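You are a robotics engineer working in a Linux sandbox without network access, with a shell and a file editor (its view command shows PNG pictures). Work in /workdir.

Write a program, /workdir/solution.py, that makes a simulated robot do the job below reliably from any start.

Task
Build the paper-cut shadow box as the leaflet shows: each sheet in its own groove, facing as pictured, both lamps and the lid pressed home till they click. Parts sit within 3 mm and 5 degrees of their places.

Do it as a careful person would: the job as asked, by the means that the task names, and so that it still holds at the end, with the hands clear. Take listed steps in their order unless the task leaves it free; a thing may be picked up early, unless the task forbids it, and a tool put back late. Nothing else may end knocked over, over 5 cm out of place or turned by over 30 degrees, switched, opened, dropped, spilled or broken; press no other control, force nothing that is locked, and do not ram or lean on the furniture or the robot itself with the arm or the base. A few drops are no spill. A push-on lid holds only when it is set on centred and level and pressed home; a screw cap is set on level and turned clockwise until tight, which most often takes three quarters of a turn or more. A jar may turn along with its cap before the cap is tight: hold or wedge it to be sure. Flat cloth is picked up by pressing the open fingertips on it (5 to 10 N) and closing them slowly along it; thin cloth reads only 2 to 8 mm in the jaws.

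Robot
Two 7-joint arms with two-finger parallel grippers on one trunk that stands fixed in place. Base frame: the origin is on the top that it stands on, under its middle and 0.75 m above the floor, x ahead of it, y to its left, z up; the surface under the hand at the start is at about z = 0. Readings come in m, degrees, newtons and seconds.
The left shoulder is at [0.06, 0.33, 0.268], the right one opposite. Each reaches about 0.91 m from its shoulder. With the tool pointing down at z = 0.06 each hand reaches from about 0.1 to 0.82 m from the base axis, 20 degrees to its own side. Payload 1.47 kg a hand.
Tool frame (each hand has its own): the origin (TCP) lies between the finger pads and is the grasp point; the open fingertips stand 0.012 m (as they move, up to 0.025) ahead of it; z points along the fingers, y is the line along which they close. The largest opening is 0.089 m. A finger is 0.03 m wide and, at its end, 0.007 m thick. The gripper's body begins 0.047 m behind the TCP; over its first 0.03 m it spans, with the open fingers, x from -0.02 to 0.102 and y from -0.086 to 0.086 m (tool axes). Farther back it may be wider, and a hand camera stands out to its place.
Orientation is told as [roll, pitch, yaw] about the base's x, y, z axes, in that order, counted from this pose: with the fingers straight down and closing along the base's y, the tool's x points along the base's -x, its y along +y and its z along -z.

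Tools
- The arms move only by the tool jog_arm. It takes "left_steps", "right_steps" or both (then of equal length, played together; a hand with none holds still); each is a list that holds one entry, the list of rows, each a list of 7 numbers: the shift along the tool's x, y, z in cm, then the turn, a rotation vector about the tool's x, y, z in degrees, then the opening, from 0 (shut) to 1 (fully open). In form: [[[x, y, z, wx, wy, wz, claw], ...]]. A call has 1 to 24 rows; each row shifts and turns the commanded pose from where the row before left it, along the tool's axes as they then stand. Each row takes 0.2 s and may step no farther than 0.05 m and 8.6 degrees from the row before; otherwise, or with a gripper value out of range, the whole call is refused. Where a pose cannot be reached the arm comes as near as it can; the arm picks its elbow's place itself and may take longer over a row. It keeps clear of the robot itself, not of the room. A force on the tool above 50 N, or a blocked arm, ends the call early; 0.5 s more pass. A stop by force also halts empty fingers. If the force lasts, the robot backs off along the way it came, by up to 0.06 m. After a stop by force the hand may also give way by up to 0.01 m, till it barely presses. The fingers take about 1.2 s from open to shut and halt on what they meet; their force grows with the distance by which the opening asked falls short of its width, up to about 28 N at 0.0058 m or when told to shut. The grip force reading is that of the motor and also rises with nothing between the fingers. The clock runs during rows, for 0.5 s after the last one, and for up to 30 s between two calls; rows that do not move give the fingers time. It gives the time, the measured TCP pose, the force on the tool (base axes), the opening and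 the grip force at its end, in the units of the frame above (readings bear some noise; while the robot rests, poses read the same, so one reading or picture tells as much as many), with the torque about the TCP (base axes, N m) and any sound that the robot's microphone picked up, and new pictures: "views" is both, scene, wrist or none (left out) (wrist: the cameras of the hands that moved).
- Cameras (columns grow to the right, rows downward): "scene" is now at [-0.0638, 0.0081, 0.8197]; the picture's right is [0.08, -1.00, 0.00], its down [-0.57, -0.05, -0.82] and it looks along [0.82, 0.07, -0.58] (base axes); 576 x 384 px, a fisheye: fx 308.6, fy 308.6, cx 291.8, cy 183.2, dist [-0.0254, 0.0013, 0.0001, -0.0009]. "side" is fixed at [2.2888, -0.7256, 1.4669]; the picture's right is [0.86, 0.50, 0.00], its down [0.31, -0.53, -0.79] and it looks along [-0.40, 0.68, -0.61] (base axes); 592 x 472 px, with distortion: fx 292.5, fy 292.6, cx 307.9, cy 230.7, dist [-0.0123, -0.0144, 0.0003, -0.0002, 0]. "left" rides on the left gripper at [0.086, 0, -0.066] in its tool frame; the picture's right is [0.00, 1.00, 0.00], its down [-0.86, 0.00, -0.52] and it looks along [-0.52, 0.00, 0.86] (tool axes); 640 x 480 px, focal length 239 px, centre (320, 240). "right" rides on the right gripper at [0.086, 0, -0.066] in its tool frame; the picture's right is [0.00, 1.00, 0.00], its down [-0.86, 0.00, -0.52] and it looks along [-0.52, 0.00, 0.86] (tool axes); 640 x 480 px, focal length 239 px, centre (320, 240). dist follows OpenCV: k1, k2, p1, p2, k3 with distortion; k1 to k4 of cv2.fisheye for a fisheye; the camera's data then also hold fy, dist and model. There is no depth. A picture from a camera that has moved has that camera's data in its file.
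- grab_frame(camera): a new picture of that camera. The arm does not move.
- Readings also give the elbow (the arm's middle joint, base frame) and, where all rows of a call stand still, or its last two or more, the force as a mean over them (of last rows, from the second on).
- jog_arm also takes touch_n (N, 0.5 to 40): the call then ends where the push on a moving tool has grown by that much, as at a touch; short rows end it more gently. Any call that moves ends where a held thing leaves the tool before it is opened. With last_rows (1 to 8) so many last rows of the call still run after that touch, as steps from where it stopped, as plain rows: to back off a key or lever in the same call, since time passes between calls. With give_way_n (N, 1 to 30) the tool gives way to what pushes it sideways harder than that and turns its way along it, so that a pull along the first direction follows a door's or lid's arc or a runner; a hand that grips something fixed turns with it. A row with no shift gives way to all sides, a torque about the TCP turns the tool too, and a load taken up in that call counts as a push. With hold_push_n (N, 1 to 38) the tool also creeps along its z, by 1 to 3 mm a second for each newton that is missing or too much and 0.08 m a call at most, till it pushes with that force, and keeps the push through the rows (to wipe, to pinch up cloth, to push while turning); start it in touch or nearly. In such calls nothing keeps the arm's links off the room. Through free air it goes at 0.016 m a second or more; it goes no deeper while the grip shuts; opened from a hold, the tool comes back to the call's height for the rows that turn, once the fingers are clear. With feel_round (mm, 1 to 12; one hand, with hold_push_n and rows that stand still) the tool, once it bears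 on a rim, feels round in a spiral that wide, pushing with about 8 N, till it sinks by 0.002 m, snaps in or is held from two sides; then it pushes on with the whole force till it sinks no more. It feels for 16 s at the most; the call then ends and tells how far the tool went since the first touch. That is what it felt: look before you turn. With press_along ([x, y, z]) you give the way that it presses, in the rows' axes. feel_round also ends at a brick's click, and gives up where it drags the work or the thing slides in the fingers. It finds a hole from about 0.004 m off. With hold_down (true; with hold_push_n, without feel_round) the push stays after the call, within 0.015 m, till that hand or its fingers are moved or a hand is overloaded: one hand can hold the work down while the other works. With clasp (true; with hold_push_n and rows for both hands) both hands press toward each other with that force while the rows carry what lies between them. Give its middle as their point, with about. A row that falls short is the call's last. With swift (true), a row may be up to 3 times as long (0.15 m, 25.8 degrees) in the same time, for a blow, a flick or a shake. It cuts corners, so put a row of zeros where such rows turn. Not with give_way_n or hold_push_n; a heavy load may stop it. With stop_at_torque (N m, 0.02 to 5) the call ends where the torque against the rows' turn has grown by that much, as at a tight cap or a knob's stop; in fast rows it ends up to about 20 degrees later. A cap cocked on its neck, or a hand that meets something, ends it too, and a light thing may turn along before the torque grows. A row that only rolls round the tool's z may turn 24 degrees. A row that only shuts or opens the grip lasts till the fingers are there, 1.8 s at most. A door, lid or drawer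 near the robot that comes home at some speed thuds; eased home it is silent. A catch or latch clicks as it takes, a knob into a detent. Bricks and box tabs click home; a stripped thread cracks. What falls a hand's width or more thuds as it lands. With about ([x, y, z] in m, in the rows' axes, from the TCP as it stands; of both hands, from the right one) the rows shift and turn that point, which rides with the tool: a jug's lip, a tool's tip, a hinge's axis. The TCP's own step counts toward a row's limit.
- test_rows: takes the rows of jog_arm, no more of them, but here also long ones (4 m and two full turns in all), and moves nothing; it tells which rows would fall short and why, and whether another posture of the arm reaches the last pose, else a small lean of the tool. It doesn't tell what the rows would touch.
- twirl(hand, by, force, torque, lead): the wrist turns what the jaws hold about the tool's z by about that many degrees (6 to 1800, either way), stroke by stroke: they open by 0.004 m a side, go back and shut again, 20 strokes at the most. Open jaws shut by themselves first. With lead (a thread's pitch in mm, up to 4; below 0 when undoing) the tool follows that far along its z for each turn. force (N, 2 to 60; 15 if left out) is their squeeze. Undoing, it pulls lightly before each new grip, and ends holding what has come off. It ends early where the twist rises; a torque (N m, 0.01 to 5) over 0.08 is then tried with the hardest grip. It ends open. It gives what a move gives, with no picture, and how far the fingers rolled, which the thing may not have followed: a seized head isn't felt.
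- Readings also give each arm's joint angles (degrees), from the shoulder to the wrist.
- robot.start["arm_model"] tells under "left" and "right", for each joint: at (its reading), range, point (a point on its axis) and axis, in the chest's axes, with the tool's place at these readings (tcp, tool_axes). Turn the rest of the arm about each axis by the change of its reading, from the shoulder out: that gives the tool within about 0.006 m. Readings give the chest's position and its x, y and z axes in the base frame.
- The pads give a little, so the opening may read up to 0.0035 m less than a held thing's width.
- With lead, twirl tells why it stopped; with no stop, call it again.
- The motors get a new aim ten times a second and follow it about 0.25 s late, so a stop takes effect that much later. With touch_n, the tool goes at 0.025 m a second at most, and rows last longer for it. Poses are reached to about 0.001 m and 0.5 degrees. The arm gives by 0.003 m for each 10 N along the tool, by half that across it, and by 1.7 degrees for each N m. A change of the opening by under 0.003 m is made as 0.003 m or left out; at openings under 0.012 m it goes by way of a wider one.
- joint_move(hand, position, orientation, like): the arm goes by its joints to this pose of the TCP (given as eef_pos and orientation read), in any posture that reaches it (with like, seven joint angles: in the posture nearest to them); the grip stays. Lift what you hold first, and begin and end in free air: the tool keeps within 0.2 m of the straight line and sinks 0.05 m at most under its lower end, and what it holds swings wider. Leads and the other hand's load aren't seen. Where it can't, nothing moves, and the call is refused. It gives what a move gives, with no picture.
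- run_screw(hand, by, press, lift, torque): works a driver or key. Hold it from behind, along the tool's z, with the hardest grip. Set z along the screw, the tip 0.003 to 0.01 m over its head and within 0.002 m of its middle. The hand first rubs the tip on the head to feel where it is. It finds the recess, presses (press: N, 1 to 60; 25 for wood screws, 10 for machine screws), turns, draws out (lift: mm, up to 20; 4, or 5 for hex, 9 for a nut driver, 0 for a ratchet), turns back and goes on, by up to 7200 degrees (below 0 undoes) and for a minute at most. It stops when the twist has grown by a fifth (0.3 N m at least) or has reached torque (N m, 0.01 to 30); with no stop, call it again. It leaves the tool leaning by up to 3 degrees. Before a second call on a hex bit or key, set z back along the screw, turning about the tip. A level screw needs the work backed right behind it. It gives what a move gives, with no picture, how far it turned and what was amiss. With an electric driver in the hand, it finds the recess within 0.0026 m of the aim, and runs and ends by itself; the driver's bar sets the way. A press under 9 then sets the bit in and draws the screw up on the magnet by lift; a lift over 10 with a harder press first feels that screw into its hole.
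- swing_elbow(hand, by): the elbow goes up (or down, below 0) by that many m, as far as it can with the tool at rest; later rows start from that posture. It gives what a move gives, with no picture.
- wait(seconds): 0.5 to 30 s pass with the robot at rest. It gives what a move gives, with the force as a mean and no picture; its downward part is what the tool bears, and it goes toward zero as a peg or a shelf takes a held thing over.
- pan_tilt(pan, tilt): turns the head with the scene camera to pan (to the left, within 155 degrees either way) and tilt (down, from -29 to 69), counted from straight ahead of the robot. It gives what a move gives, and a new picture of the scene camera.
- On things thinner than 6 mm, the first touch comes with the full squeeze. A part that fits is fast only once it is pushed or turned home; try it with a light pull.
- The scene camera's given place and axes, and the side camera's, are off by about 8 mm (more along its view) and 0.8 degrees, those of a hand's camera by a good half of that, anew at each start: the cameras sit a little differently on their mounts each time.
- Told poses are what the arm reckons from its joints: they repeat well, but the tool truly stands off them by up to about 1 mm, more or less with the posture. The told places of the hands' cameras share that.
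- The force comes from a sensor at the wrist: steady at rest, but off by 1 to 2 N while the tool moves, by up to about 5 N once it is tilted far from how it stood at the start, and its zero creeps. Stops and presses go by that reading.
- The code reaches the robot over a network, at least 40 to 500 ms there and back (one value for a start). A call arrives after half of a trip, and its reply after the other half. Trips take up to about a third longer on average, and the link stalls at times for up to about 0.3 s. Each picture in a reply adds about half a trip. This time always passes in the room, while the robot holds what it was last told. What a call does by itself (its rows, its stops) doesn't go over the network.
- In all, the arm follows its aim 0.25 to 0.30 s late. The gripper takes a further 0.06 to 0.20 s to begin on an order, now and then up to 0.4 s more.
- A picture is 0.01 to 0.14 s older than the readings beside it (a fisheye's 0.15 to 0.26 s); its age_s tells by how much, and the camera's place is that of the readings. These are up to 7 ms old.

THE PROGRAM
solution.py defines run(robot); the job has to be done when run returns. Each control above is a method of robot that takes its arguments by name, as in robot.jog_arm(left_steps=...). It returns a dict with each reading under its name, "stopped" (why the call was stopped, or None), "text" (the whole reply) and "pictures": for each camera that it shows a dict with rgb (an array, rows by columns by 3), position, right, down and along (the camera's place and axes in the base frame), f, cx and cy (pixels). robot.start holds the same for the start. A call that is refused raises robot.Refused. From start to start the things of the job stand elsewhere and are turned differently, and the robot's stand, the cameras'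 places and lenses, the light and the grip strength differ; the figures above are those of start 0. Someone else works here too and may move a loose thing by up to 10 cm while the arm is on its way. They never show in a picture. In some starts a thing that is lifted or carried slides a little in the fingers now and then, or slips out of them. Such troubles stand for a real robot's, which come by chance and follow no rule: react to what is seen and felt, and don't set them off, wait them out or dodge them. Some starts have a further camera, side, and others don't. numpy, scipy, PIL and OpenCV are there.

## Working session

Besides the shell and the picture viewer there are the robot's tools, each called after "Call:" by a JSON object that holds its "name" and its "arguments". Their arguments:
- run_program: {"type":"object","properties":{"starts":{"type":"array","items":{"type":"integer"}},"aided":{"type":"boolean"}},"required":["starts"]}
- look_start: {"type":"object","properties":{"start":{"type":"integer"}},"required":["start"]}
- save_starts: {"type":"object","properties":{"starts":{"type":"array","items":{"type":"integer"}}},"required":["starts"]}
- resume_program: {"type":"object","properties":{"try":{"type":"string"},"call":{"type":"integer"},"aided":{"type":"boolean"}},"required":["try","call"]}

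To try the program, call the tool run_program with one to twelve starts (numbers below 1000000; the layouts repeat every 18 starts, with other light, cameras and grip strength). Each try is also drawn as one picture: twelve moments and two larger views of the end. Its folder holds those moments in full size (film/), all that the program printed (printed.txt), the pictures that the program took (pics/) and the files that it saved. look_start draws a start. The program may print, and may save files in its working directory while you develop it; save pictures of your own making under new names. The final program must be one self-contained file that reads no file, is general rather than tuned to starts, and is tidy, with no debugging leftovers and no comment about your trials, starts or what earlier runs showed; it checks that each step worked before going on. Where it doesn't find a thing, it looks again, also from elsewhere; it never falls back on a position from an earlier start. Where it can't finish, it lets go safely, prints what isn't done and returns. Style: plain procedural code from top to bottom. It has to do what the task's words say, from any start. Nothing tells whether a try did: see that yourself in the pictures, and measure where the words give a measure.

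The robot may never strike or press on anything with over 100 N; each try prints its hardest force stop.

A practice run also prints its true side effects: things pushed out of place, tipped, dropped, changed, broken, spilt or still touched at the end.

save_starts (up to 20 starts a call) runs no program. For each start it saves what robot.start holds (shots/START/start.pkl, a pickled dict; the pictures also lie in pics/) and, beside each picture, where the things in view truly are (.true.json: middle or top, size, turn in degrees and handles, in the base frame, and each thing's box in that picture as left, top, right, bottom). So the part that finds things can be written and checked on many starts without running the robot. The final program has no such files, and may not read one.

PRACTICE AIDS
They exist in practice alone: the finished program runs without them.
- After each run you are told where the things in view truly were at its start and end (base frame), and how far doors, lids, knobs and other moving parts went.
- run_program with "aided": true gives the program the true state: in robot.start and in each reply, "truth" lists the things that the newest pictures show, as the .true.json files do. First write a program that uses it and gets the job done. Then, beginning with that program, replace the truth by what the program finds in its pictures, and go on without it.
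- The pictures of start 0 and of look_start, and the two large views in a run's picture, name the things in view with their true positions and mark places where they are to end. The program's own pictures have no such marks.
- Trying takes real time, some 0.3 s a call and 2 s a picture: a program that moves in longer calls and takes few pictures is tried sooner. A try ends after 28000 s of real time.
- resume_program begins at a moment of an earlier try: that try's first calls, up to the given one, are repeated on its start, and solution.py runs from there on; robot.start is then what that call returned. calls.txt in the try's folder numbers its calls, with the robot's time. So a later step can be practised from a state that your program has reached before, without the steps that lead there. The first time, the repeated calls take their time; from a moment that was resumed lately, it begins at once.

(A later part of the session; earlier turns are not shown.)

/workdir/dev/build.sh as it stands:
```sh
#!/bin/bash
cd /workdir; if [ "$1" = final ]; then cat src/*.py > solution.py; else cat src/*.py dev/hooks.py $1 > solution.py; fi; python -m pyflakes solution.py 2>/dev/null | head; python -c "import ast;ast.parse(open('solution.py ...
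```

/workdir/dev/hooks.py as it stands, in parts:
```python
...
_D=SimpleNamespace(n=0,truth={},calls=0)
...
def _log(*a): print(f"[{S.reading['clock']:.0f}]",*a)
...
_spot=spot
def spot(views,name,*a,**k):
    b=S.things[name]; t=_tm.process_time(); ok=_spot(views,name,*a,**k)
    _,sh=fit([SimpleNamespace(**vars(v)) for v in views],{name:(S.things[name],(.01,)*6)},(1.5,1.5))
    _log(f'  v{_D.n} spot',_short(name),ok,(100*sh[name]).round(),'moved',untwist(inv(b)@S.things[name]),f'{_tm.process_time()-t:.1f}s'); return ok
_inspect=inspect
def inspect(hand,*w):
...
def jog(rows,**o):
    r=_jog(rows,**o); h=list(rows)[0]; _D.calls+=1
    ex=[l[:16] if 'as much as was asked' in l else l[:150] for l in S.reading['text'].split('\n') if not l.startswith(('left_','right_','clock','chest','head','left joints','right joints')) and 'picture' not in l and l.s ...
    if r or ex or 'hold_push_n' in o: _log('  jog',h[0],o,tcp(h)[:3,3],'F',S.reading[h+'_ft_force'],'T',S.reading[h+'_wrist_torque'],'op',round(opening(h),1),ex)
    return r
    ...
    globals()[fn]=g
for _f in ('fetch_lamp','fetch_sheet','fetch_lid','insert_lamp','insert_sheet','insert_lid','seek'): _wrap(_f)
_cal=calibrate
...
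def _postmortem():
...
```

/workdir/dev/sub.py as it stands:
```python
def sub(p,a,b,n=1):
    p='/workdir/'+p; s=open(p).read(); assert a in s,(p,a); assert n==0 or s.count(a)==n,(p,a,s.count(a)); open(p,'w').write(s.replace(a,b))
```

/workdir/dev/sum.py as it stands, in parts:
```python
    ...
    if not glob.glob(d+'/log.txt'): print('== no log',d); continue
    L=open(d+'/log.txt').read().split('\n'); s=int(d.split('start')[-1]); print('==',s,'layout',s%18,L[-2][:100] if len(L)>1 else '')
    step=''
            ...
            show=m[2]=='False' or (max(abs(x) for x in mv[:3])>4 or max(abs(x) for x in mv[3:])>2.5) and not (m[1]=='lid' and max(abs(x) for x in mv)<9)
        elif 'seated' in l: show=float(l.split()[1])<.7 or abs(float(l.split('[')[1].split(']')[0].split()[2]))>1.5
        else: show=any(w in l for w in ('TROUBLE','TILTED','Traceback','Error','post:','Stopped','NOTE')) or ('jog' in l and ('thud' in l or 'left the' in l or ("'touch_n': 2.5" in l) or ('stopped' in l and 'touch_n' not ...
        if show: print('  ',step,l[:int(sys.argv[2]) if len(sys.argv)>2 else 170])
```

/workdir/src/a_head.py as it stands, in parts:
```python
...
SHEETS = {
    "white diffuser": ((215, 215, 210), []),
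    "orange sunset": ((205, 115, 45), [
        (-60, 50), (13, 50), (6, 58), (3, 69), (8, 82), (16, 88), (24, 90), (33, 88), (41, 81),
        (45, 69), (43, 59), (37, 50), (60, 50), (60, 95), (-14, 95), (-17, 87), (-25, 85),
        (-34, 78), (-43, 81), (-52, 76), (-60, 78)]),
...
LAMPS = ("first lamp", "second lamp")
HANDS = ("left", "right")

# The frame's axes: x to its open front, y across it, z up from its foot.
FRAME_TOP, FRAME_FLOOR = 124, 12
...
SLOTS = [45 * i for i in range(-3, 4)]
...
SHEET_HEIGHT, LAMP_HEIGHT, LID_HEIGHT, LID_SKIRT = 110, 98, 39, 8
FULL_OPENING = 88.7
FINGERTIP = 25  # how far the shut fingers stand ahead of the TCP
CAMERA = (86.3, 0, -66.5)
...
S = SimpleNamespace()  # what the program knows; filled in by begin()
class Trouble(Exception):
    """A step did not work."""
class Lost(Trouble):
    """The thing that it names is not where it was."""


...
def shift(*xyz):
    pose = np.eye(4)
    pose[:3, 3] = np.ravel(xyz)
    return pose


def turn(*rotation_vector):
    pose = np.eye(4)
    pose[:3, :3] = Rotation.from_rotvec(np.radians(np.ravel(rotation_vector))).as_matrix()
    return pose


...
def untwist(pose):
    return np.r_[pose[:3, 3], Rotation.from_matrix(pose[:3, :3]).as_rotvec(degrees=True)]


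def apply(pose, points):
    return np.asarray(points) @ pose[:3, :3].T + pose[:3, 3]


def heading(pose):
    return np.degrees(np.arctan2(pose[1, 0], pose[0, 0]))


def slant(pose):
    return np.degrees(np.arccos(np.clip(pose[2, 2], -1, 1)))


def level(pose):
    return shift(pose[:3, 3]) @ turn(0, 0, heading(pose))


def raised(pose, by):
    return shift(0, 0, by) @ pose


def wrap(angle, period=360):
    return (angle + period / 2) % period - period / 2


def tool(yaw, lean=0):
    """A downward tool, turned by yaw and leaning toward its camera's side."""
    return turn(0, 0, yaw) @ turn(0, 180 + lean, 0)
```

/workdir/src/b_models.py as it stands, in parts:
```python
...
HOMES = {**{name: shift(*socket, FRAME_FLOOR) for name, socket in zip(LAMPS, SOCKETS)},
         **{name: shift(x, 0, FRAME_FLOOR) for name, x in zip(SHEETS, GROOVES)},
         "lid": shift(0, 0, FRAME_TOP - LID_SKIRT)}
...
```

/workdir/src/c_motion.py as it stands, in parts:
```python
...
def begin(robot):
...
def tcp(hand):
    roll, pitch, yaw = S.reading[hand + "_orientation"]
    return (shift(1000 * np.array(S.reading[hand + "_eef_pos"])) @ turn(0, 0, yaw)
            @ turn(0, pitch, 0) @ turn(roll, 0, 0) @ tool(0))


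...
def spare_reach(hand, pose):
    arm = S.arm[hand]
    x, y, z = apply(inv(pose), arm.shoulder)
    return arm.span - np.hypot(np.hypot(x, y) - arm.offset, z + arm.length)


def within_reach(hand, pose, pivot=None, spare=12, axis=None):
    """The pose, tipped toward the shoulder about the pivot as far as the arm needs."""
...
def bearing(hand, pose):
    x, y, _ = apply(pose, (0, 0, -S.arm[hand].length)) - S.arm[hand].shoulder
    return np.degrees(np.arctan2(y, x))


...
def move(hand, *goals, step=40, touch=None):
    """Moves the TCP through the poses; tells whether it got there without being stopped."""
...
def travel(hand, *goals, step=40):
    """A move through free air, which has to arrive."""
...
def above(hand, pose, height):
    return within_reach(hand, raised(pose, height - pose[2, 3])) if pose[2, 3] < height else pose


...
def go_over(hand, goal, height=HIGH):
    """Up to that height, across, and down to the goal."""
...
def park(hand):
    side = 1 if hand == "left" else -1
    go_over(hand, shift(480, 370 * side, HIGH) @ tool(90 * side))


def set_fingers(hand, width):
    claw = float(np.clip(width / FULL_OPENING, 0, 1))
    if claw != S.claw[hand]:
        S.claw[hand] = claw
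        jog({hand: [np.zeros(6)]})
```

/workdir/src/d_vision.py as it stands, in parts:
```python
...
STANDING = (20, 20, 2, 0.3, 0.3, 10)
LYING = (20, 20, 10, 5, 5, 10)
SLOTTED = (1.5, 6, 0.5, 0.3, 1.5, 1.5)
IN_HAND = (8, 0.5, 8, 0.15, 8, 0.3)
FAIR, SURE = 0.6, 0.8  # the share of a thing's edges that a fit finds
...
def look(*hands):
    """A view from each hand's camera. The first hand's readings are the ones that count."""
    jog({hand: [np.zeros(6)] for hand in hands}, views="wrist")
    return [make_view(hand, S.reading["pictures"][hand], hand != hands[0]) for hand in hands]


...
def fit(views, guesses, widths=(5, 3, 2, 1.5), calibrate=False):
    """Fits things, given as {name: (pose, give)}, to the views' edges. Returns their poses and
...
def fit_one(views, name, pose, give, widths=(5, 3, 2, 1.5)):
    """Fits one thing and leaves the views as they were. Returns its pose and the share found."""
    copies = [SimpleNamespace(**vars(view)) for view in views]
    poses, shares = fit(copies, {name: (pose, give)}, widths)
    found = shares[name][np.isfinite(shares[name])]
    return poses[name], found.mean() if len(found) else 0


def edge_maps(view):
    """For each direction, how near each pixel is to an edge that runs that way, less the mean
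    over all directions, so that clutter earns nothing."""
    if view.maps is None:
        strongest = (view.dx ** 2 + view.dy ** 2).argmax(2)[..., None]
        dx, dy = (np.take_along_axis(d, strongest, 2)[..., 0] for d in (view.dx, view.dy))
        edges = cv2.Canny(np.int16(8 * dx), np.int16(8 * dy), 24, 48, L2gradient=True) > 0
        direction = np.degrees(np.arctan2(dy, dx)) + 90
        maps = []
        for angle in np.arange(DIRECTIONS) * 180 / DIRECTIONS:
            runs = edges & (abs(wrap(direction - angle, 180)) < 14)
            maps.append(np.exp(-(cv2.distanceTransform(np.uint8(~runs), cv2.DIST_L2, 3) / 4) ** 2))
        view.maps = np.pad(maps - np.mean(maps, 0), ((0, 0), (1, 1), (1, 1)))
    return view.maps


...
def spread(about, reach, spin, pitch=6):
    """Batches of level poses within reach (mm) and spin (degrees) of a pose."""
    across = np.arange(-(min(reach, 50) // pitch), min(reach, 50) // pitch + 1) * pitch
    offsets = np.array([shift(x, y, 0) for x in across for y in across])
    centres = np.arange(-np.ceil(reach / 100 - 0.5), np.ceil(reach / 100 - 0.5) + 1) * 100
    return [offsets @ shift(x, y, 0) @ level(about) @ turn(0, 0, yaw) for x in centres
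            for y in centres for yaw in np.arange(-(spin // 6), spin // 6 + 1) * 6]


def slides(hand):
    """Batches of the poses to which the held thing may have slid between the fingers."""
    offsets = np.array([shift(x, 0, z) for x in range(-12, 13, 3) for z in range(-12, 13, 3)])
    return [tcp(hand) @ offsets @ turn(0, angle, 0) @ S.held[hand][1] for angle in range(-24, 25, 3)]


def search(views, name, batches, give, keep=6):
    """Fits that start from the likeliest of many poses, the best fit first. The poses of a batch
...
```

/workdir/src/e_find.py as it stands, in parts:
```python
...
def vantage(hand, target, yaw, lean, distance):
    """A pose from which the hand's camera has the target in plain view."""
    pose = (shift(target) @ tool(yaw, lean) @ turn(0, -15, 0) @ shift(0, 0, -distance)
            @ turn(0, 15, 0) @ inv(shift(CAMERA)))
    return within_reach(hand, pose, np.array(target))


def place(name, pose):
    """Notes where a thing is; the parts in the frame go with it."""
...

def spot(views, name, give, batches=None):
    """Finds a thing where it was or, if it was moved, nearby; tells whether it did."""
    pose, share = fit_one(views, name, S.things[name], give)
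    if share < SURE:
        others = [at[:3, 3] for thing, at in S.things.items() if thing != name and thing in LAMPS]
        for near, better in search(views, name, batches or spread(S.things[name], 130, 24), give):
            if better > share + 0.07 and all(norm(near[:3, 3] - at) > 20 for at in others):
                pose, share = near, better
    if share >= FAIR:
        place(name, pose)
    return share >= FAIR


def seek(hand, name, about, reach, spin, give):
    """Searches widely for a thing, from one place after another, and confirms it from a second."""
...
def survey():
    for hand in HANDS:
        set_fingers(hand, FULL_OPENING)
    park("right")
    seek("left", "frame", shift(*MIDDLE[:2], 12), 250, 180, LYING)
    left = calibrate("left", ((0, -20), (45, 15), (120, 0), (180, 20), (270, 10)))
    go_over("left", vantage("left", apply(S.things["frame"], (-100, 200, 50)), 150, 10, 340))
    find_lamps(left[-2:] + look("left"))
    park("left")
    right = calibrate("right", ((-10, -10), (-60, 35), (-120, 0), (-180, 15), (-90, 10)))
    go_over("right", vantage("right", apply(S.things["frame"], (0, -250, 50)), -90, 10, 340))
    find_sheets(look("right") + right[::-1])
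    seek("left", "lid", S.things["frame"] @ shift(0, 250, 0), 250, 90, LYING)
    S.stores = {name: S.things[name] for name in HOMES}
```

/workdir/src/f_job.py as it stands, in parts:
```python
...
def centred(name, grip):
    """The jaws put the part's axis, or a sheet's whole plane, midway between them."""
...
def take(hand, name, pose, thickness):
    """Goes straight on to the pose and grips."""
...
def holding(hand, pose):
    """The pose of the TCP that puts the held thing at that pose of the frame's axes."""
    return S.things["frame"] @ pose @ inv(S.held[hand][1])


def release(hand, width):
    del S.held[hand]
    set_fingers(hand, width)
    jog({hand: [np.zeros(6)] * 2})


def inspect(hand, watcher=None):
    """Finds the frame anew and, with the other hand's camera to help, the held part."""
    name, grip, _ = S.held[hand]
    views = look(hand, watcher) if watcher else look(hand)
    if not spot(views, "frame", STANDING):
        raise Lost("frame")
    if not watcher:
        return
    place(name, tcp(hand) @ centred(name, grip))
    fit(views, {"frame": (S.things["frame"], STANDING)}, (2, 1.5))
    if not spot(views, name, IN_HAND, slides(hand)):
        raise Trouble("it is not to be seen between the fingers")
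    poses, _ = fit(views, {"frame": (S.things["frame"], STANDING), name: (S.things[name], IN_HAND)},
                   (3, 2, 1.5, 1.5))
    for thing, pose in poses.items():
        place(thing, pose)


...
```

View /workdir/view/a.png

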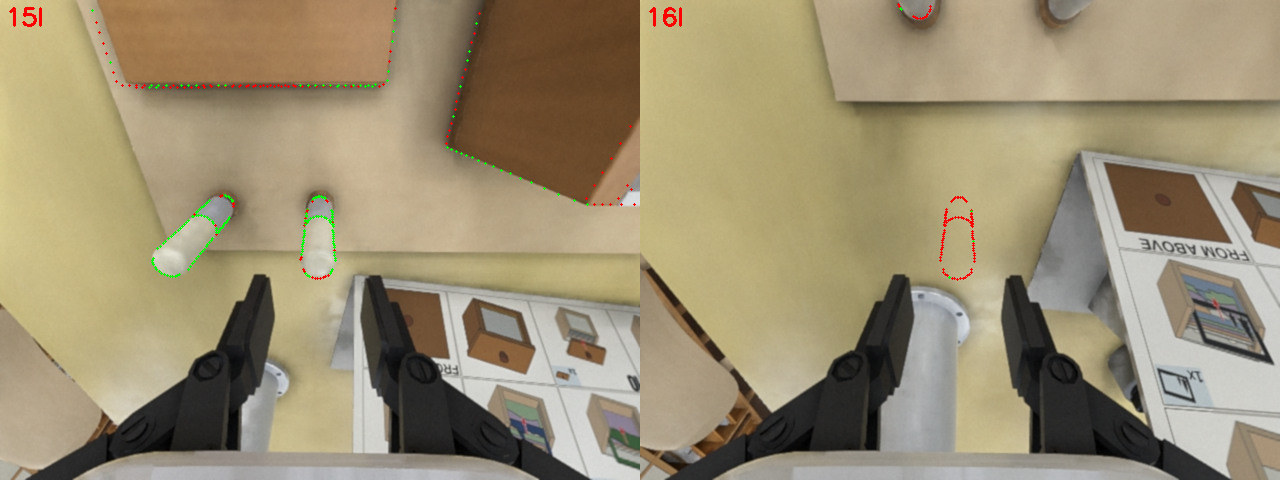

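```bash
cd /workdir && cp -r src /tmp/src_018 && python - <<'E'
import sys; sys.path.insert(0,'dev')
from sub import sub
# memory
sub('src/d_vision.py','''        view.maps = np.pad(maps - np.mean(maps, 0), ((0, 0), (1, 1), (1, 1)))''',
'''        view.maps = np.pad(np.int8(127 * (maps - np.mean(maps, 0))), ((0, 0), (1, 1), (1, 1)))''')
sub('src/d_vision.py','''    return [offsets @ shift(x, y, 0) @ level(about) @ turn(0, 0, yaw) for x in centres
            for y in centres for yaw in np.arange(-(spin // 6), spin // 6 + 1) * 6]''',
'''    return (offsets @ shift(x, y, 0) @ level(about) @ turn(0, 0, yaw) for x in centres
            for y in centres for yaw in np.arange(-(spin // 6), spin // 6 + 1) * 6)''')
sub('src/e_find.py','''def spot(views, name, give, batches=None):
    """Finds a thing where it was or, if it was moved, nearby; tells whether it did."""
    pose, share = fit_one(views, name, S.things[name], give)
    if share < SURE:
        others = [at[:3, 3] for thing, at in S.things.items() if thing != name and thing in LAMPS]
        for near, better in search(views, name, batches or spread(S.things[name], 130, 24), give):
            if better > share + 0.07 and all(norm(near[:3, 3] - at) > 20 for at in others):
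                pose, share = near, better
    if share >= FAIR:
        place(name, pose)
    return share >= FAIR
''','''def spot(views, name, give, batches=None):
    """Finds a thing where it was or, if it was moved, nearby."""
    pose, share = fit_one(views, name, S.things[name], give)
    if share < SURE:
        for near, better in search(views, name, batches or spread(S.things[name], 130, 24), give):
            if better > share + 0.07:
                pose, share = near, better
    if share < FAIR:
        raise Lost(name)
    place(name, pose)
''')
sub('src/e_find.py','''    S.stores = {name: S.things[name] for name in HOMES}
''','''

def look_round(hand, pose):
    """Views of a place from three sides, with the other hand out of the way."""
    park(OTHER[hand])
    set_fingers(hand, FULL_OPENING)
    views = []
    for yaw, lean in ((90, 10), (20, 10), (160, 15)):
        yaw = yaw if hand == "left" else -yaw
        go_over(hand, vantage(hand, (*pose[:2, 3], 60), yaw, lean, 340))
        views += look(hand)
    return views


def vacant(name, pose):
    """Whether no other part of its kind is known to be there."""
    kind = SHEETS if name in SHEETS else LAMPS if name in LAMPS else ()
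    return all(abs(inv(pose) @ S.things[other])[:2, 3] @ (1, 0.1 if name in SHEETS else 1) > 8
               for other in kind if other != name)


def find_again(hand, name):
    """Looks for a thing that has slipped out of the fingers or was moved."""
    last = S.things[name]
    if name == "frame":
        park(hand)
        return seek(OTHER[hand], name, last, 250, 180, STANDING)
    views = look_round(hand, last)
    spot(views, "frame", STANDING)
    if name in SHEETS:
        rests = ([S.things["rack"] @ shift(x, 0, 0) for x in SLOTS]
                 + [S.things["frame"] @ HOMES[sheet] for sheet in SHEETS])
        along = np.array([shift(0, y, 0) for y in range(-30, 31, 3)])
        found = search(views, name, [rest @ along for rest in rests if vacant(name, rest)], LYING)
    else:
        floor = S.things["frame"][2, 3]
        heights = (0, FRAME_FLOOR) if name in LAMPS else (0, FRAME_TOP - LID_SKIRT, FRAME_TOP)
        found = [fitted for z in heights for fitted in search(
            views, name, spread(raised(last, floor + z - last[2, 3]), 150, 90 * (name == "lid")), LYING)]
    pose, share = max([fitted for fitted in found if vacant(name, fitted[0])],
                      key=lambda fitted: fitted[1], default=(None, 0))
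    if share < FAIR:
        raise Lost(name)
    place(name, pose)
''')
sub('src/a_head.py','''HANDS = ("left", "right")
''','''HANDS = ("left", "right")
OTHER = {"left": "right", "right": "left"}
''')
s=open('src/f_job.py').read()
a=s.index('def inspect'); 
s=s[:a]+'''def inspect(hand, watched):
    """Finds the frame anew and, with the other hand's camera to help, the held part."""
    name, grip, _ = S.held[hand]
    views = look(hand, OTHER[hand]) if watched else look(hand)
    spot(views, "frame", STANDING)
    if not watched:
        return
    place(name, tcp(hand) @ centred(name, grip))
    fit(views, {"frame": (S.things["frame"], STANDING)}, (2, 1.5))
    spot(views, name, IN_HAND, slides(hand))
    poses, _ = fit(views, {"frame": (S.things["frame"], STANDING), name: (S.things[name], IN_HAND)},
                   (3, 2, 1.5, 1.5))
    for thing, pose in poses.items():
        place(thing, pose)


def line_up(hand, goal, tolerance, watched=True):
    """Brings the held part to a goal in the frame's axes, by sight."""
    pose = holding(hand, goal)
    for _ in range(4):
        travel(hand, pose)
        inspect(hand, watched)
        name, grip, _ = S.held[hand]
        pose = holding(hand, goal)
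        miss = untwist(inv(pose @ grip) @ S.things[name])
        if norm(miss[:2]) < tolerance and abs(miss[2]) < 3 and norm(miss[3:]) < 1.5:
            return
    raise Trouble("it does not come to rest over its place")


def at_home(name):
    miss = inv(S.things["frame"] @ HOMES[name]) @ S.things[name]
    askew = slant(miss) if name in LAMPS else norm(wrap(untwist(miss)[3:], 180 if name == "lid" else 360))
    return norm(miss[:2, 3]) < 3 and miss[2, 3] < 4.5 and askew < 4


def set_down(hand, name, width):
    """Lowers a lamp or the lid onto its catch and lets go."""
    move(hand, holding(hand, raised(HOMES[name], -2)), step=2, touch=4)
    if not at_home(name):
        raise Trouble("it stands on a rim")
    release(hand, width)
    travel(hand, raised(tcp(hand), 10))


def press_home(hand, name, snaps):
    """Presses on the part's top with the shut fingertips till one more click has been heard."""
    height = LAMP_HEIGHT if name in LAMPS else LID_HEIGHT
    top = apply(S.things["frame"] @ HOMES[name], (0, 0, height + FINGERTIP + 1))
    pose = shift(top) @ tool(heading(tcp(hand)) + 180)
    travel(hand, raised(pose, 8))
    for _ in range(2):
        if S.snaps > snaps:
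            return
        set_fingers(hand, 0)
        move(hand, raised(pose, -4), step=2, touch=3)
        for force in (12, 18, 24, 31, 38):
            if S.snaps == snaps:
                jog({hand: [np.zeros(6)] * 8}, hold_push_n=force, give_way_n=2)
        jog({hand: [(0, 0, -1, 0, 0, 0)] * 4 + [np.zeros(6)]})
        S.aim[hand] = tcp(hand)
        travel(hand, raised(pose, 15))
    if S.snaps == snaps:
        raise Trouble("it did not click")


def watch_from(hand):
    """The right hand watches the frame from its side, the left hand from behind it."""
    pose = S.things["frame"] @ (shift(-20, -250, 200) @ tool(-90, 65) if hand == "right" else
                                shift(-240, 0, 320) @ tool(0, -30) @ inv(shift(CAMERA)))
    pose = within_reach(hand, pose)
    if norm((S.aim[hand] - pose)[:3, 3]) > 20:
        go_over(hand, pose)
    set_fingers(hand, FULL_OPENING)


def fetch_lamp(name):
    hand, grasp = "left", shift(0, 0, LAMP_HEIGHT - 4) @ tool(180)
    watch_from("right")
    set_fingers(hand, 45)
    go_over(hand, raised(S.things[name] @ grasp, 50), 240)
    spot(look(hand), name, STANDING, spread(S.things[name], 16, 0, 4))
    travel(hand, raised(S.things[name] @ grasp, 35))
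    take(hand, name, S.things[name] @ grasp, 21)


def insert_lamp(name):
    hand, home, snaps = "left", HOMES[name], S.snaps
    over = raised(home, FRAME_TOP)
    watch_from("right")
    go_over(hand, holding(hand, over), 245)
    line_up(hand, over, 3)
    if not move(hand, holding(hand, raised(home, 30)), step=5, touch=4):
        raise Trouble("it met something in the frame")
    line_up(hand, raised(home, 20), 0.8, False)
    set_down(hand, name, 27)
    press_home(hand, name, snaps)


def sheet_grasp(name):
    """The TCP in a sheet's axes, leaning no more than the arm needs to reach the groove."""
    for lean in (25, 30, 35, 40, 45):
        depth = 20 - 15 * np.sin(np.radians(lean))
        grasp = shift(0, 0, SHEET_HEIGHT - depth) @ tool(-90, lean) @ shift(0, 0, -FINGERTIP)
        if spare_reach("right", S.things["frame"] @ raised(HOMES[name], FRAME_TOP) @ grasp) > 12:
            break
    return grasp


def fetch_sheet(name):
    hand, grasp = "right", sheet_grasp(name)
    set_fingers(hand, 20)
    go_over(hand, within_reach(hand, raised(S.things[name] @ shift(-35, 0, 0) @ grasp, 55)), 220)
    watch_from("left")
    spot(look(hand), name, SLOTTED, spread(S.things[name], 20, 0, 3))
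    tip = apply(S.things[name] @ grasp, (0, 0, FINGERTIP))
    pose = within_reach(hand, S.things[name] @ grasp, tip, 6, S.things[name][:3, 1])
    travel(hand, within_reach(hand, raised(pose, 30), spare=3))
    take(hand, name, pose, 2.6)
    beside = holding(hand, shift(0, -220, FRAME_TOP) @ HOMES[name])
    travel(hand, within_reach(hand, raised(pose, 35), spare=3),
           within_reach(hand, raised(pose, FRAME_TOP + 12)), beside)


def insert_sheet(name):
    hand, home = "right", HOMES[name]
    over = raised(home, FRAME_TOP - FRAME_FLOOR + 8)
    watch_from("left")
    line_up(hand, over, 0.8)
    if not move(hand, holding(hand, raised(over, -22)), step=2, touch=2.5):
        raise Trouble("it did not enter its groove")
    # The opening fingers would push the sheet behind, so they let go just above its top edge.
    tips = apply(inv(S.held[hand][1]), [(x, 0, FINGERTIP) for x in (-15, 15)])
    last = holding(hand, raised(home, max(2, SHEET_HEIGHT - tips[:, 2].min())))
    if not move(hand, last, step=5, touch=4):
        raise Trouble("it stuck in its groove")
    release(hand, 12)
    travel(hand, raised(last, 10), within_reach(hand, raised(last, 70)))
    views = look(hand, "left")
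    spot(views, "frame", STANDING)
    fit(views, {"frame": (S.things["frame"], STANDING)}, (2, 1.5))
    place(name, S.things["frame"] @ home)
    spot(views, name, IN_GROOVE, [S.things[name][None]])
    if not at_home(name):
        raise Trouble("it is not down in its groove")


def fetch_lid(name):
    hand = "left"
    watch_from("right")
    set_fingers(hand, 55)
    away = (S.things[name] - S.things["frame"])[:2, 3]
    yaw = np.degrees(np.arctan2(away[1], away[0])) + 180
    go_over(hand, vantage(hand, apply(S.things[name], (0, 0, 14)), yaw, 0, 270), 260)
    views = look(hand)
    spot(views, name, LYING, spread(S.things[name], 130, 90))
    grasp = shift(0, 0, LID_HEIGHT + 1) @ tool(yaw - heading(S.things[name]))
    go_over(hand, within_reach(hand, raised(S.things[name] @ grasp, 60)), 200)
    before = S.things[name]
    spot(look(hand) + views, name, LYING)
    if norm((S.things[name] - before)[:3, 3]) > 15:
        raise Trouble("it was moved")
    travel(hand, raised(S.things[name] @ grasp, 35))
    take(hand, name, S.things[name] @ grasp, 26)


def insert_lid(name):
    hand, snaps = "left", S.snaps
    over = raised(HOMES[name], LID_SKIRT + 12)
    end = S.things["frame"] @ over @ inv(S.held[hand][1])
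    if abs(wrap(heading(end) - bearing(hand, end) - 45)) > 90:
        place(name, S.things[name] @ turn(0, 0, 180))
    watch_from("right")
    go_over(hand, holding(hand, over), 205)
    line_up(hand, over, 1.2)
    set_down(hand, name, 45)
    press_home(hand, name, snaps)


def install(name):
    hand, fetch, insert = (("right", fetch_sheet, insert_sheet) if name in SHEETS else
                           ("left", fetch_lamp, insert_lamp) if name in LAMPS else
                           ("left", fetch_lid, insert_lid))
    missing = None
    for _ in range(8):
        try:
            if missing:
                find_again(hand, missing)
            if hand not in S.held and not (name in SHEETS and at_home(name)):
                fetch(name)
            if hand in S.held:
                insert(name)
            S.done.append(name)
            return place("frame", S.things["frame"])
        except (Trouble, S.robot.Refused) as trouble:
            print(f"The {name}: {trouble}.")
            missing = trouble.name if isinstance(trouble, Lost) else name
            if hand in S.held:
                missing = None if missing == name else missing
                move(hand, above(hand, tcp(hand), 245 if name != "lid" else 205), step=20)
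    raise Trouble(f"the {name} would not go in")


def run(robot):
    begin(robot)
    try:
        survey()
        for name in HOMES:
            install(name)
    except (Trouble, robot.Refused) as trouble:
        print("Stopped:", trouble)
    missing = [name for name in HOMES if name not in S.done]
    print("Not done: " + ", ".join(missing) if missing else "The shadow box is built.")
    if not missing:
        for hand in HANDS:
            park(hand)
'''
s=s.replace('''    """The pose of the TCP that puts the held thing at that pose of the frame's axes."""
    return S.things["frame"] @ pose @ inv(S.held[hand][1])''','''    """The pose of the TCP that puts the held thing at that pose of the frame's axes."""
    pose = S.things["frame"] @ pose
    return within_reach(hand, pose @ inv(S.held[hand][1]), pose[:3, 3], 3)''')
open('src/f_job.py','w').write(s)
sub('src/a_head.py','''    """The thing that it names is not where it was."""
''','''    """A thing is not where it was."""

    def __init__(self, name):
        super().__init__(f"the {name} is not where it was")
        self.name = name
''')
sub('src/d_vision.py','''IN_HAND = (''','''IN_GROOVE = (0.3, 0.5, 1, 0.5, 0.1, 0.1)
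IN_HAND = (''')
# hooks
sub('dev/hooks.py','''    b=S.things[name]; t=_tm.process_time(); ok=_spot(views,name,*a,**k)
''','''    b=S.things[name]; t=_tm.process_time(); ok=False
    try: _spot(views,name,*a,**k); ok=True
    except Lost: pass
''')
sub('dev/hooks.py',''''{_tm.process_time()-t:.1f}s'); return ok''',''''{_tm.process_time()-t:.1f}s')
    if not ok: raise Lost(name)''')
sub('dev/hooks.py',"'insert_lid','seek')","'insert_lid','seek','find_again')")
open('dev/hooks.py','a').write('''
_fa=find_again
def find_again(hand,name):
    _D.lost=getattr(_D,'lost',0)+1
    try: _fa(hand,name); _log('  NOTE found',name,'in frame axes',untwist(inv(S.things['frame'])@S.things[name]))
    except Lost:
        _postmortem(); raise SystemExit('not found')
import resource as _rs
_run2=run
def run(robot):
    _run2(robot); open('log.txt','a').write(f'rss {_rs.getrusage(0).ru_maxrss//1024} cpu {_tm.process_time():.0f}\\n')
''')
sub('dev/sum.py',"L[-2][:100] if len(L)>1 else ''","' | '.join(x[:60] for x in L[-3:-1])")
sub('dev/sum.py',"""        elif 'seated' in l: show=float(l.split()[1])<.7 or abs(float(l.split('[')[1].split(']')[0].split()[2]))>1.5
""","")
E
dev/build.sh
```

```text
1185 solution.py
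```

Call:
{"name": "run_program", "arguments": {"starts": [1,12,45,2,14,35,63,3], "aided": true}}

```text
start 1: the program ran to its end; ended at 492 s after 291 calls; force stops 0; side effects: none; picture: runs/019_start1/film.png
truly, at the start (base frame, m): grooved frame middle [0.51, 0.051, 0.074], turned 93.0 degrees; gold-edged pane middle [0.559, -0.187, 0.067], turned 93.0 degrees; black fir cutout middle [0.469, -0.192, 0.067], turned 93.0 degrees; blue boat cutout middle [0.649, -0.182, 0.067], turned 93.0 degrees; green hill cutout middle [0.424, -0.195, 0.067], turned 93.0 degrees; purple mountain cutout middle [0.604, -0.184, 0.067], turned 93.0 degrees; orange sunset cutout middle [0.514, -0.19, 0.067], turned 93.0 degrees; white diffuser middle [0.379, -0.197, 0.067], turned 93.0 degrees; battery lamp middle [0.379, 0.233, 0.061], turned 93.0 degrees; battery lamp middle [0.374, 0.323, 0.061], turned 93.0 degrees; oak lid middle [0.555, 0.278, 0.031], turned -90.0 degrees; leaflet middle [0.187, 0.016, 0.133], turned 94.0 degrees; shadow box board middle [0.5, 0.05, 0.021], turned 93.0 degrees
truly, at the end (base frame, m): grooved frame middle [0.51, 0.05, 0.074], turned 93.0 degrees; gold-edged pane middle [0.568, 0.054, 0.079], turned 93.0 degrees; black fir cutout middle [0.555, 0.052, 0.079], turned 94.0 degrees; blue boat cutout middle [0.542, 0.053, 0.079], turned 93.0 degrees; green hill cutout middle [0.53, 0.052, 0.079], turned 93.0 degrees; purple mountain cutout middle [0.516, 0.051, 0.079], turned 93.0 degrees; orange sunset cutout middle [0.504, 0.049, 0.079], turned 93.0 degrees; white diffuser middle [0.49, 0.049, 0.079], turned 94.0 degrees; battery lamp middle [0.468, 0.012, 0.073], turned 93.0 degrees; battery lamp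 middle [0.464, 0.084, 0.073], turned 93.0 degrees; oak lid middle [0.51, 0.051, 0.148], turned -86.0 degrees
The shadow box is built.

start 12: the program ran to its end; ended at 508 s after 288 calls; force stops 0; side effects: none; picture: runs/019_start12/film.png
truly, at the start (base frame, m): grooved frame middle [0.56, 0.051, 0.074], turned 93.0 degrees; gold-edged pane middle [0.609, -0.187, 0.067], turned 93.0 degrees; black fir cutout middle [0.519, -0.192, 0.067], turned 93.0 degrees; blue boat cutout middle [0.699, -0.182, 0.067], turned 93.0 degrees; green hill cutout middle [0.474, -0.195, 0.067], turned 93.0 degrees; purple mountain cutout middle [0.654, -0.184, 0.067], turned 93.0 degrees; orange sunset cutout middle [0.564, -0.189, 0.067], turned 93.0 degrees; white diffuser middle [0.429, -0.197, 0.067], turned 93.0 degrees; battery lamp middle [0.429, 0.234, 0.061], turned 93.0 degrees; battery lamp middle [0.424, 0.323, 0.061], turned 93.0 degrees; oak lid middle [0.572, 0.303, 0.031], turned -37.0 degrees; leaflet middle [0.242, -0.034, 0.133], turned 93.0 degrees; shadow box board middle [0.55, 0.05, 0.021], turned 93.0 degrees
truly, at the end (base frame, m): grooved frame middle [0.562, 0.052, 0.074], turned 94.0 degrees; gold-edged pane middle [0.62, 0.055, 0.079], turned 94.0 degrees; black fir cutout middle [0.607, 0.054, 0.079], turned 94.0 degrees; blue boat cutout middle [0.594, 0.053, 0.079], turned 94.0 degrees; green hill cutout middle [0.581, 0.052, 0.079], turned 94.0 degrees; purple mountain cutout middle [0.567, 0.051, 0.079], turned 94.0 degrees; orange sunset cutout middle [0.554, 0.052, 0.079], turned 94.0 degrees; white diffuser middle [0.542, 0.05, 0.079], turned 94.0 degrees; battery lamp middle [0.52, 0.013, 0.073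], turned 99.0 degrees; battery lamp middle [0.516, 0.085, 0.073], turned 94.0 degrees; oak lid middle [0.562, 0.052, 0.148], turned -86.0 degrees
The shadow box is built.

start 45: the program ran to its end; ended at 465 s after 272 calls; force stops 0; side effects: none; picture: runs/019_start45/film.png
truly, at the start (base frame, m): grooved frame middle [0.51, 0.051, 0.074], turned 93.0 degrees; gold-edged pane middle [0.559, -0.187, 0.067], turned 93.0 degrees; black fir cutout middle [0.469, -0.192, 0.067], turned 93.0 degrees; blue boat cutout middle [0.649, -0.182, 0.067], turned 93.0 degrees; green hill cutout middle [0.424, -0.195, 0.067], turned 93.0 degrees; purple mountain cutout middle [0.604, -0.184, 0.067], turned 93.0 degrees; orange sunset cutout middle [0.514, -0.19, 0.067], turned 93.0 degrees; white diffuser middle [0.379, -0.197, 0.067], turned 93.0 degrees; battery lamp middle [0.379, 0.233, 0.061], turned 93.0 degrees; battery lamp middle [0.374, 0.323, 0.061], turned 93.0 degrees; oak lid middle [0.546, 0.288, 0.031], turned 93.0 degrees; leaflet middle [0.178, -0.014, 0.133], turned 86.0 degrees; shadow box board middle [0.5, 0.05, 0.021], turned 93.0 degrees
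truly, at the end (base frame, m): grooved frame middle [0.511, 0.051, 0.074], turned 93.0 degrees; gold-edged pane middle [0.569, 0.053, 0.079], turned 93.0 degrees; black fir cutout middle [0.555, 0.052, 0.079], turned 93.0 degrees; blue boat cutout middle [0.543, 0.052, 0.079], turned 93.0 degrees; green hill cutout middle [0.53, 0.051, 0.079], turned 93.0 degrees; purple mountain cutout middle [0.517, 0.051, 0.079], turned 93.0 degrees; orange sunset cutout middle [0.503, 0.05, 0.079], turned 93.0 degrees; white diffuser middle [0.491, 0.049, 0.079], turned 93.0 degrees; battery lamp middle [0.469, 0.012, 0.073], turned 93.0 degrees; battery lamp middle [0.465, 0.084, 0.073], turned 93.0 degrees; oak lid middle [0.511, 0.051, 0.148], turned 93.0 degrees
The shadow box is built.

start 2: the program ran to its end; ended at 545 s after 270 calls; force stops 0; side effects: none; picture: runs/019_start2/film.png
truly, at the start (base frame, m): grooved frame middle [0.61, 0.001, 0.074], turned 93.0 degrees; gold-edged pane middle [0.659, -0.237, 0.067], turned 93.0 degrees; black fir cutout middle [0.569, -0.242, 0.067], turned 93.0 degrees; blue boat cutout middle [0.749, -0.232, 0.067], turned 93.0 degrees; green hill cutout middle [0.524, -0.245, 0.067], turned 93.0 degrees; purple mountain cutout middle [0.704, -0.234, 0.067], turned 93.0 degrees; orange sunset cutout middle [0.614, -0.239, 0.067], turned 93.0 degrees; white diffuser middle [0.479, -0.247, 0.067], turned 93.0 degrees; battery lamp middle [0.479, 0.184, 0.061], turned 93.0 degrees; battery lamp middle [0.474, 0.273, 0.061], turned 93.0 degrees; oak lid middle [0.686, 0.222, 0.031], turned 100.0 degrees; tied bouquet middle [0.137, -0.672, 0.221], turned 90.0 degrees; leaflet middle [0.264, 0.016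, 0.133], turned 92.0 degrees; glass jar middle [0.153, -0.665, 0.079], turned 90.0 degrees
truly, at the end (base frame, m): grooved frame middle [0.609, 0.001, 0.074], turned 93.0 degrees; gold-edged pane middle [0.667, 0.004, 0.079], turned 93.0 degrees; black fir cutout middle [0.655, 0.002, 0.079], turned 93.0 degrees; blue boat cutout middle [0.642, 0.002, 0.079], turned 93.0 degrees; green hill cutout middle [0.628, 0.0, 0.079], turned 93.0 degrees; purple mountain cutout middle [0.616, 0.0, 0.079], turned 93.0 degrees; orange sunset cutout middle [0.603, -0.001, 0.079], turned 93.0 degrees; white diffuser middle [0.59, -0.001, 0.079], turned 93.0 degrees; battery lamp middle [0.563, 0.034, 0.073], turned 92.0 degrees; oak lid middle [0.609, 0.001, 0.148], turned 93.0 degrees; tied bouquet middle [0.137, -0.672, 0.221], turned 90.0 degrees
The shadow box is built.

start 14: the program ran to its end; ended at 442 s after 256 calls; force stops 0; side effects: none; picture: runs/019_start14/film.png
truly, at the start (base frame, m): grooved frame middle [0.51, -0.049, 0.074], turned 93.0 degrees; gold-edged pane middle [0.559, -0.287, 0.067], turned 93.0 degrees; black fir cutout middle [0.469, -0.292, 0.067], turned 93.0 degrees; blue boat cutout middle [0.649, -0.282, 0.067], turned 93.0 degrees; green hill cutout middle [0.424, -0.295, 0.067], turned 93.0 degrees; purple mountain cutout middle [0.604, -0.284, 0.067], turned 93.0 degrees; orange sunset cutout middle [0.514, -0.29, 0.067], turned 93.0 degrees; white diffuser middle [0.379, -0.297, 0.067], turned 93.0 degrees; battery lamp middle [0.379, 0.133, 0.061], turned 93.0 degrees; battery lamp middle [0.374, 0.223, 0.061], turned 93.0 degrees; oak lid middle [0.579, 0.191, 0.031], turned -47.0 degrees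; leaflet middle [0.186, 0.041, 0.133], turned 97.0 degrees; shadow box board middle [0.5, -0.05, 0.021], turned 93.0 degrees
truly, at the end (base frame, m): grooved frame middle [0.511, -0.05, 0.074], turned 93.0 degrees; gold-edged pane middle [0.568, -0.046, 0.079], turned 93.0 degrees; black fir cutout middle [0.555, -0.048, 0.079], turned 93.0 degrees; blue boat cutout middle [0.543, -0.047, 0.079], turned 93.0 degrees; green hill cutout middle [0.53, -0.049, 0.079], turned 93.0 degrees; purple mountain cutout middle [0.517, -0.048, 0.079], turned 93.0 degrees; orange sunset cutout middle [0.504, -0.05, 0.079], turned 93.0 degrees; white diffuser middle [0.491, -0.052, 0.079], turned 93.0 degrees; battery lamp middle [0.469, -0.088, 0.073], turned 93.0 degrees; battery lamp middle [0.465, -0.016, 0.073], turned 93.0 degrees; oak lid middle [0.511, -0.05, 0.147], turned -87.0 degrees; shadow box board middle [0.5, -0.05, 0.021], turned 93.0 degrees
The shadow box is built.

start 35: the program ran to its end; ended at 466 s after 287 calls; force stops 0; side effects: none; picture: runs/019_start35/film.png
truly, at the start (base frame, m): grooved frame middle [0.66, 0.001, 0.074], turned 93.0 degrees; gold-edged pane middle [0.709, -0.237, 0.067], turned 93.0 degrees; black fir cutout middle [0.619, -0.242, 0.067], turned 93.0 degrees; blue boat cutout middle [0.799, -0.232, 0.067], turned 93.0 degrees; green hill cutout middle [0.574, -0.245, 0.067], turned 93.0 degrees; purple mountain cutout middle [0.754, -0.234, 0.067], turned 93.0 degrees; orange sunset cutout middle [0.664, -0.24, 0.067], turned 93.0 degrees; white diffuser middle [0.529, -0.247, 0.067], turned 93.0 degrees; battery lamp middle [0.529, 0.183, 0.061], turned 93.0 degrees; battery lamp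 middle [0.524, 0.273, 0.061], turned 93.0 degrees; oak lid middle [0.687, 0.238, 0.031], turned 127.0 degrees; leaflet middle [0.32, 0.084, 0.133], turned 100.0 degrees; tied bouquet middle [0.187, -0.672, 0.221], turned 90.0 degrees; shadow box board middle [0.65, 0.0, 0.021], turned 93.0 degrees
truly, at the end (base frame, m): grooved frame middle [0.659, 0.0, 0.074], turned 93.0 degrees; gold-edged pane middle [0.717, 0.003, 0.079], turned 93.0 degrees; black fir cutout middle [0.705, 0.003, 0.079], turned 93.0 degrees; blue boat cutout middle [0.692, 0.003, 0.079], turned 93.0 degrees; green hill cutout middle [0.678, 0.0, 0.079], turned 93.0 degrees; purple mountain cutout middle [0.665, -0.001, 0.079], turned 93.0 degrees; orange sunset cutout middle [0.653, 0.0, 0.079], turned 93.0 degrees; white diffuser middle [0.64, -0.002, 0.079], turned 93.0 degrees; battery lamp middle [0.613, 0.034, 0.073], turned 93.0 degrees; oak lid middle [0.659, 0.0, 0.148], turned 93.0 degrees; leaflet middle [0.32, 0.084, 0.133], turned 100.0 degrees; tied bouquet middle [0.187, -0.672, 0.221], turned 90.0 degrees
The shadow box is built.

start 63: the program ran to its end; ended at 481 s after 274 calls; force stops 0; side effects: none; picture: runs/019_start63/film.png
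truly, at the start (base frame, m): grooved frame middle [0.51, 0.051, 0.074], turned 93.0 degrees; gold-edged pane middle [0.559, -0.187, 0.067], turned 93.0 degrees; black fir cutout middle [0.469, -0.192, 0.067], turned 93.0 degrees; blue boat cutout middle [0.649, -0.182, 0.067], turned 93.0 degrees; green hill cutout middle [0.424, -0.195, 0.067], turned 93.0 degrees; purple mountain cutout middle [0.604, -0.184, 0.067], turned 93.0 degrees; orange sunset cutout middle [0.514, -0.189, 0.067], turned 93.0 degrees; white diffuser middle [0.379, -0.197, 0.067], turned 93.0 degrees; battery lamp middle [0.379, 0.234, 0.061], turned 93.0 degrees; battery lamp middle [0.374, 0.323, 0.061], turned 93.0 degrees; oak lid middle [0.546, 0.288, 0.031], turned 93.0 degrees; leaflet middle [0.178, -0.014, 0.133], turned 86.0 degrees; shadow box board middle [0.5, 0.05, 0.021], turned 93.0 degrees
truly, at the end (base frame, m): grooved frame middle [0.511, 0.051, 0.074], turned 93.0 degrees; gold-edged pane middle [0.58, -0.162, 0.087], turned 93.0 degrees; black fir cutout middle [0.556, 0.052, 0.079], turned 93.0 degrees; blue boat cutout middle [0.543, 0.051, 0.079], turned 93.0 degrees; green hill cutout middle [0.53, 0.051, 0.079], turned 93.0 degrees; purple mountain cutout middle [0.517, 0.051, 0.079], turned 93.0 degrees; orange sunset cutout middle [0.504, 0.051, 0.079], turned 93.0 degrees; white diffuser middle [0.492, 0.05, 0.079], turned 93.0 degrees; battery lamp middle [0.469, 0.012, 0.073], turned 93.0 degrees; battery lamp middle [0.465, 0.084, 0.073], turned 100.0 degrees; oak lid middle [0.546, 0.288, 0.031], turned 93.0 degrees
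SystemExit: not found

start 3: the program ran to its end; ended at 477 s after 275 calls; force stops 0; side effects: none; picture: runs/019_start3/film.png
truly, at the start (base frame, m): grooved frame middle [0.56, 0.051, 0.074], turned 93.0 degrees; gold-edged pane middle [0.609, -0.187, 0.067], turned 93.0 degrees; black fir cutout middle [0.519, -0.192, 0.067], turned 93.0 degrees; blue boat cutout middle [0.699, -0.182, 0.067], turned 93.0 degrees; green hill cutout middle [0.474, -0.195, 0.067], turned 93.0 degrees; purple mountain cutout middle [0.654, -0.184, 0.067], turned 93.0 degrees; orange sunset cutout middle [0.564, -0.19, 0.067], turned 93.0 degrees; white diffuser middle [0.429, -0.197, 0.067], turned 93.0 degrees; battery lamp middle [0.429, 0.233, 0.061], turned 93.0 degrees; battery lamp middle [0.424, 0.323, 0.061], turned 93.0 degrees; oak lid middle [0.596, 0.288, 0.031], turned 93.0 degrees; tied bouquet middle [0.087, -0.622, 0.221], turned 90.0 degrees; glass jar middle [0.103, -0.615, 0.079], turned 90.0 degrees; leaflet middle [0.208, -0.023, 0.133], turned 102.0 degrees; shadow box board middle [0.55, 0.05, 0.021], turned 93.0 degrees; red t-shirt middle [0.581, -0.719, 0.032], its own corners (two of the hem, then the upper outer ends) [[0.66, -0.71, 0.001], [0.589, -0.722, 0.001], [0.526, -0.623, 0.001], [0.64, -0.792, 0.001]], the middle of its top edge [0.496, -0.701, 0.005], 20% lying open
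truly, at the end (base frame, m): grooved frame middle [0.56, 0.05, 0.074], turned 93.0 degrees; gold-edged pane middle [0.617, 0.053, 0.079], turned 93.0 degrees; black fir cutout middle [0.605, 0.052, 0.079], turned 93.0 degrees; blue boat cutout middle [0.592, 0.052, 0.079], turned 93.0 degrees; green hill cutout middle [0.579, 0.051, 0.079], turned 93.0 degrees; purple mountain cutout middle [0.566, 0.05, 0.079], turned 93.0 degrees; orange sunset cutout middle [0.553, 0.049, 0.079], turned 93.0 degrees; white diffuser middle [0.54, 0.05, 0.079], turned 93.0 degrees; oak lid middle [0.56, 0.05, 0.148], turned 93.0 degrees
The shadow box is built.
```

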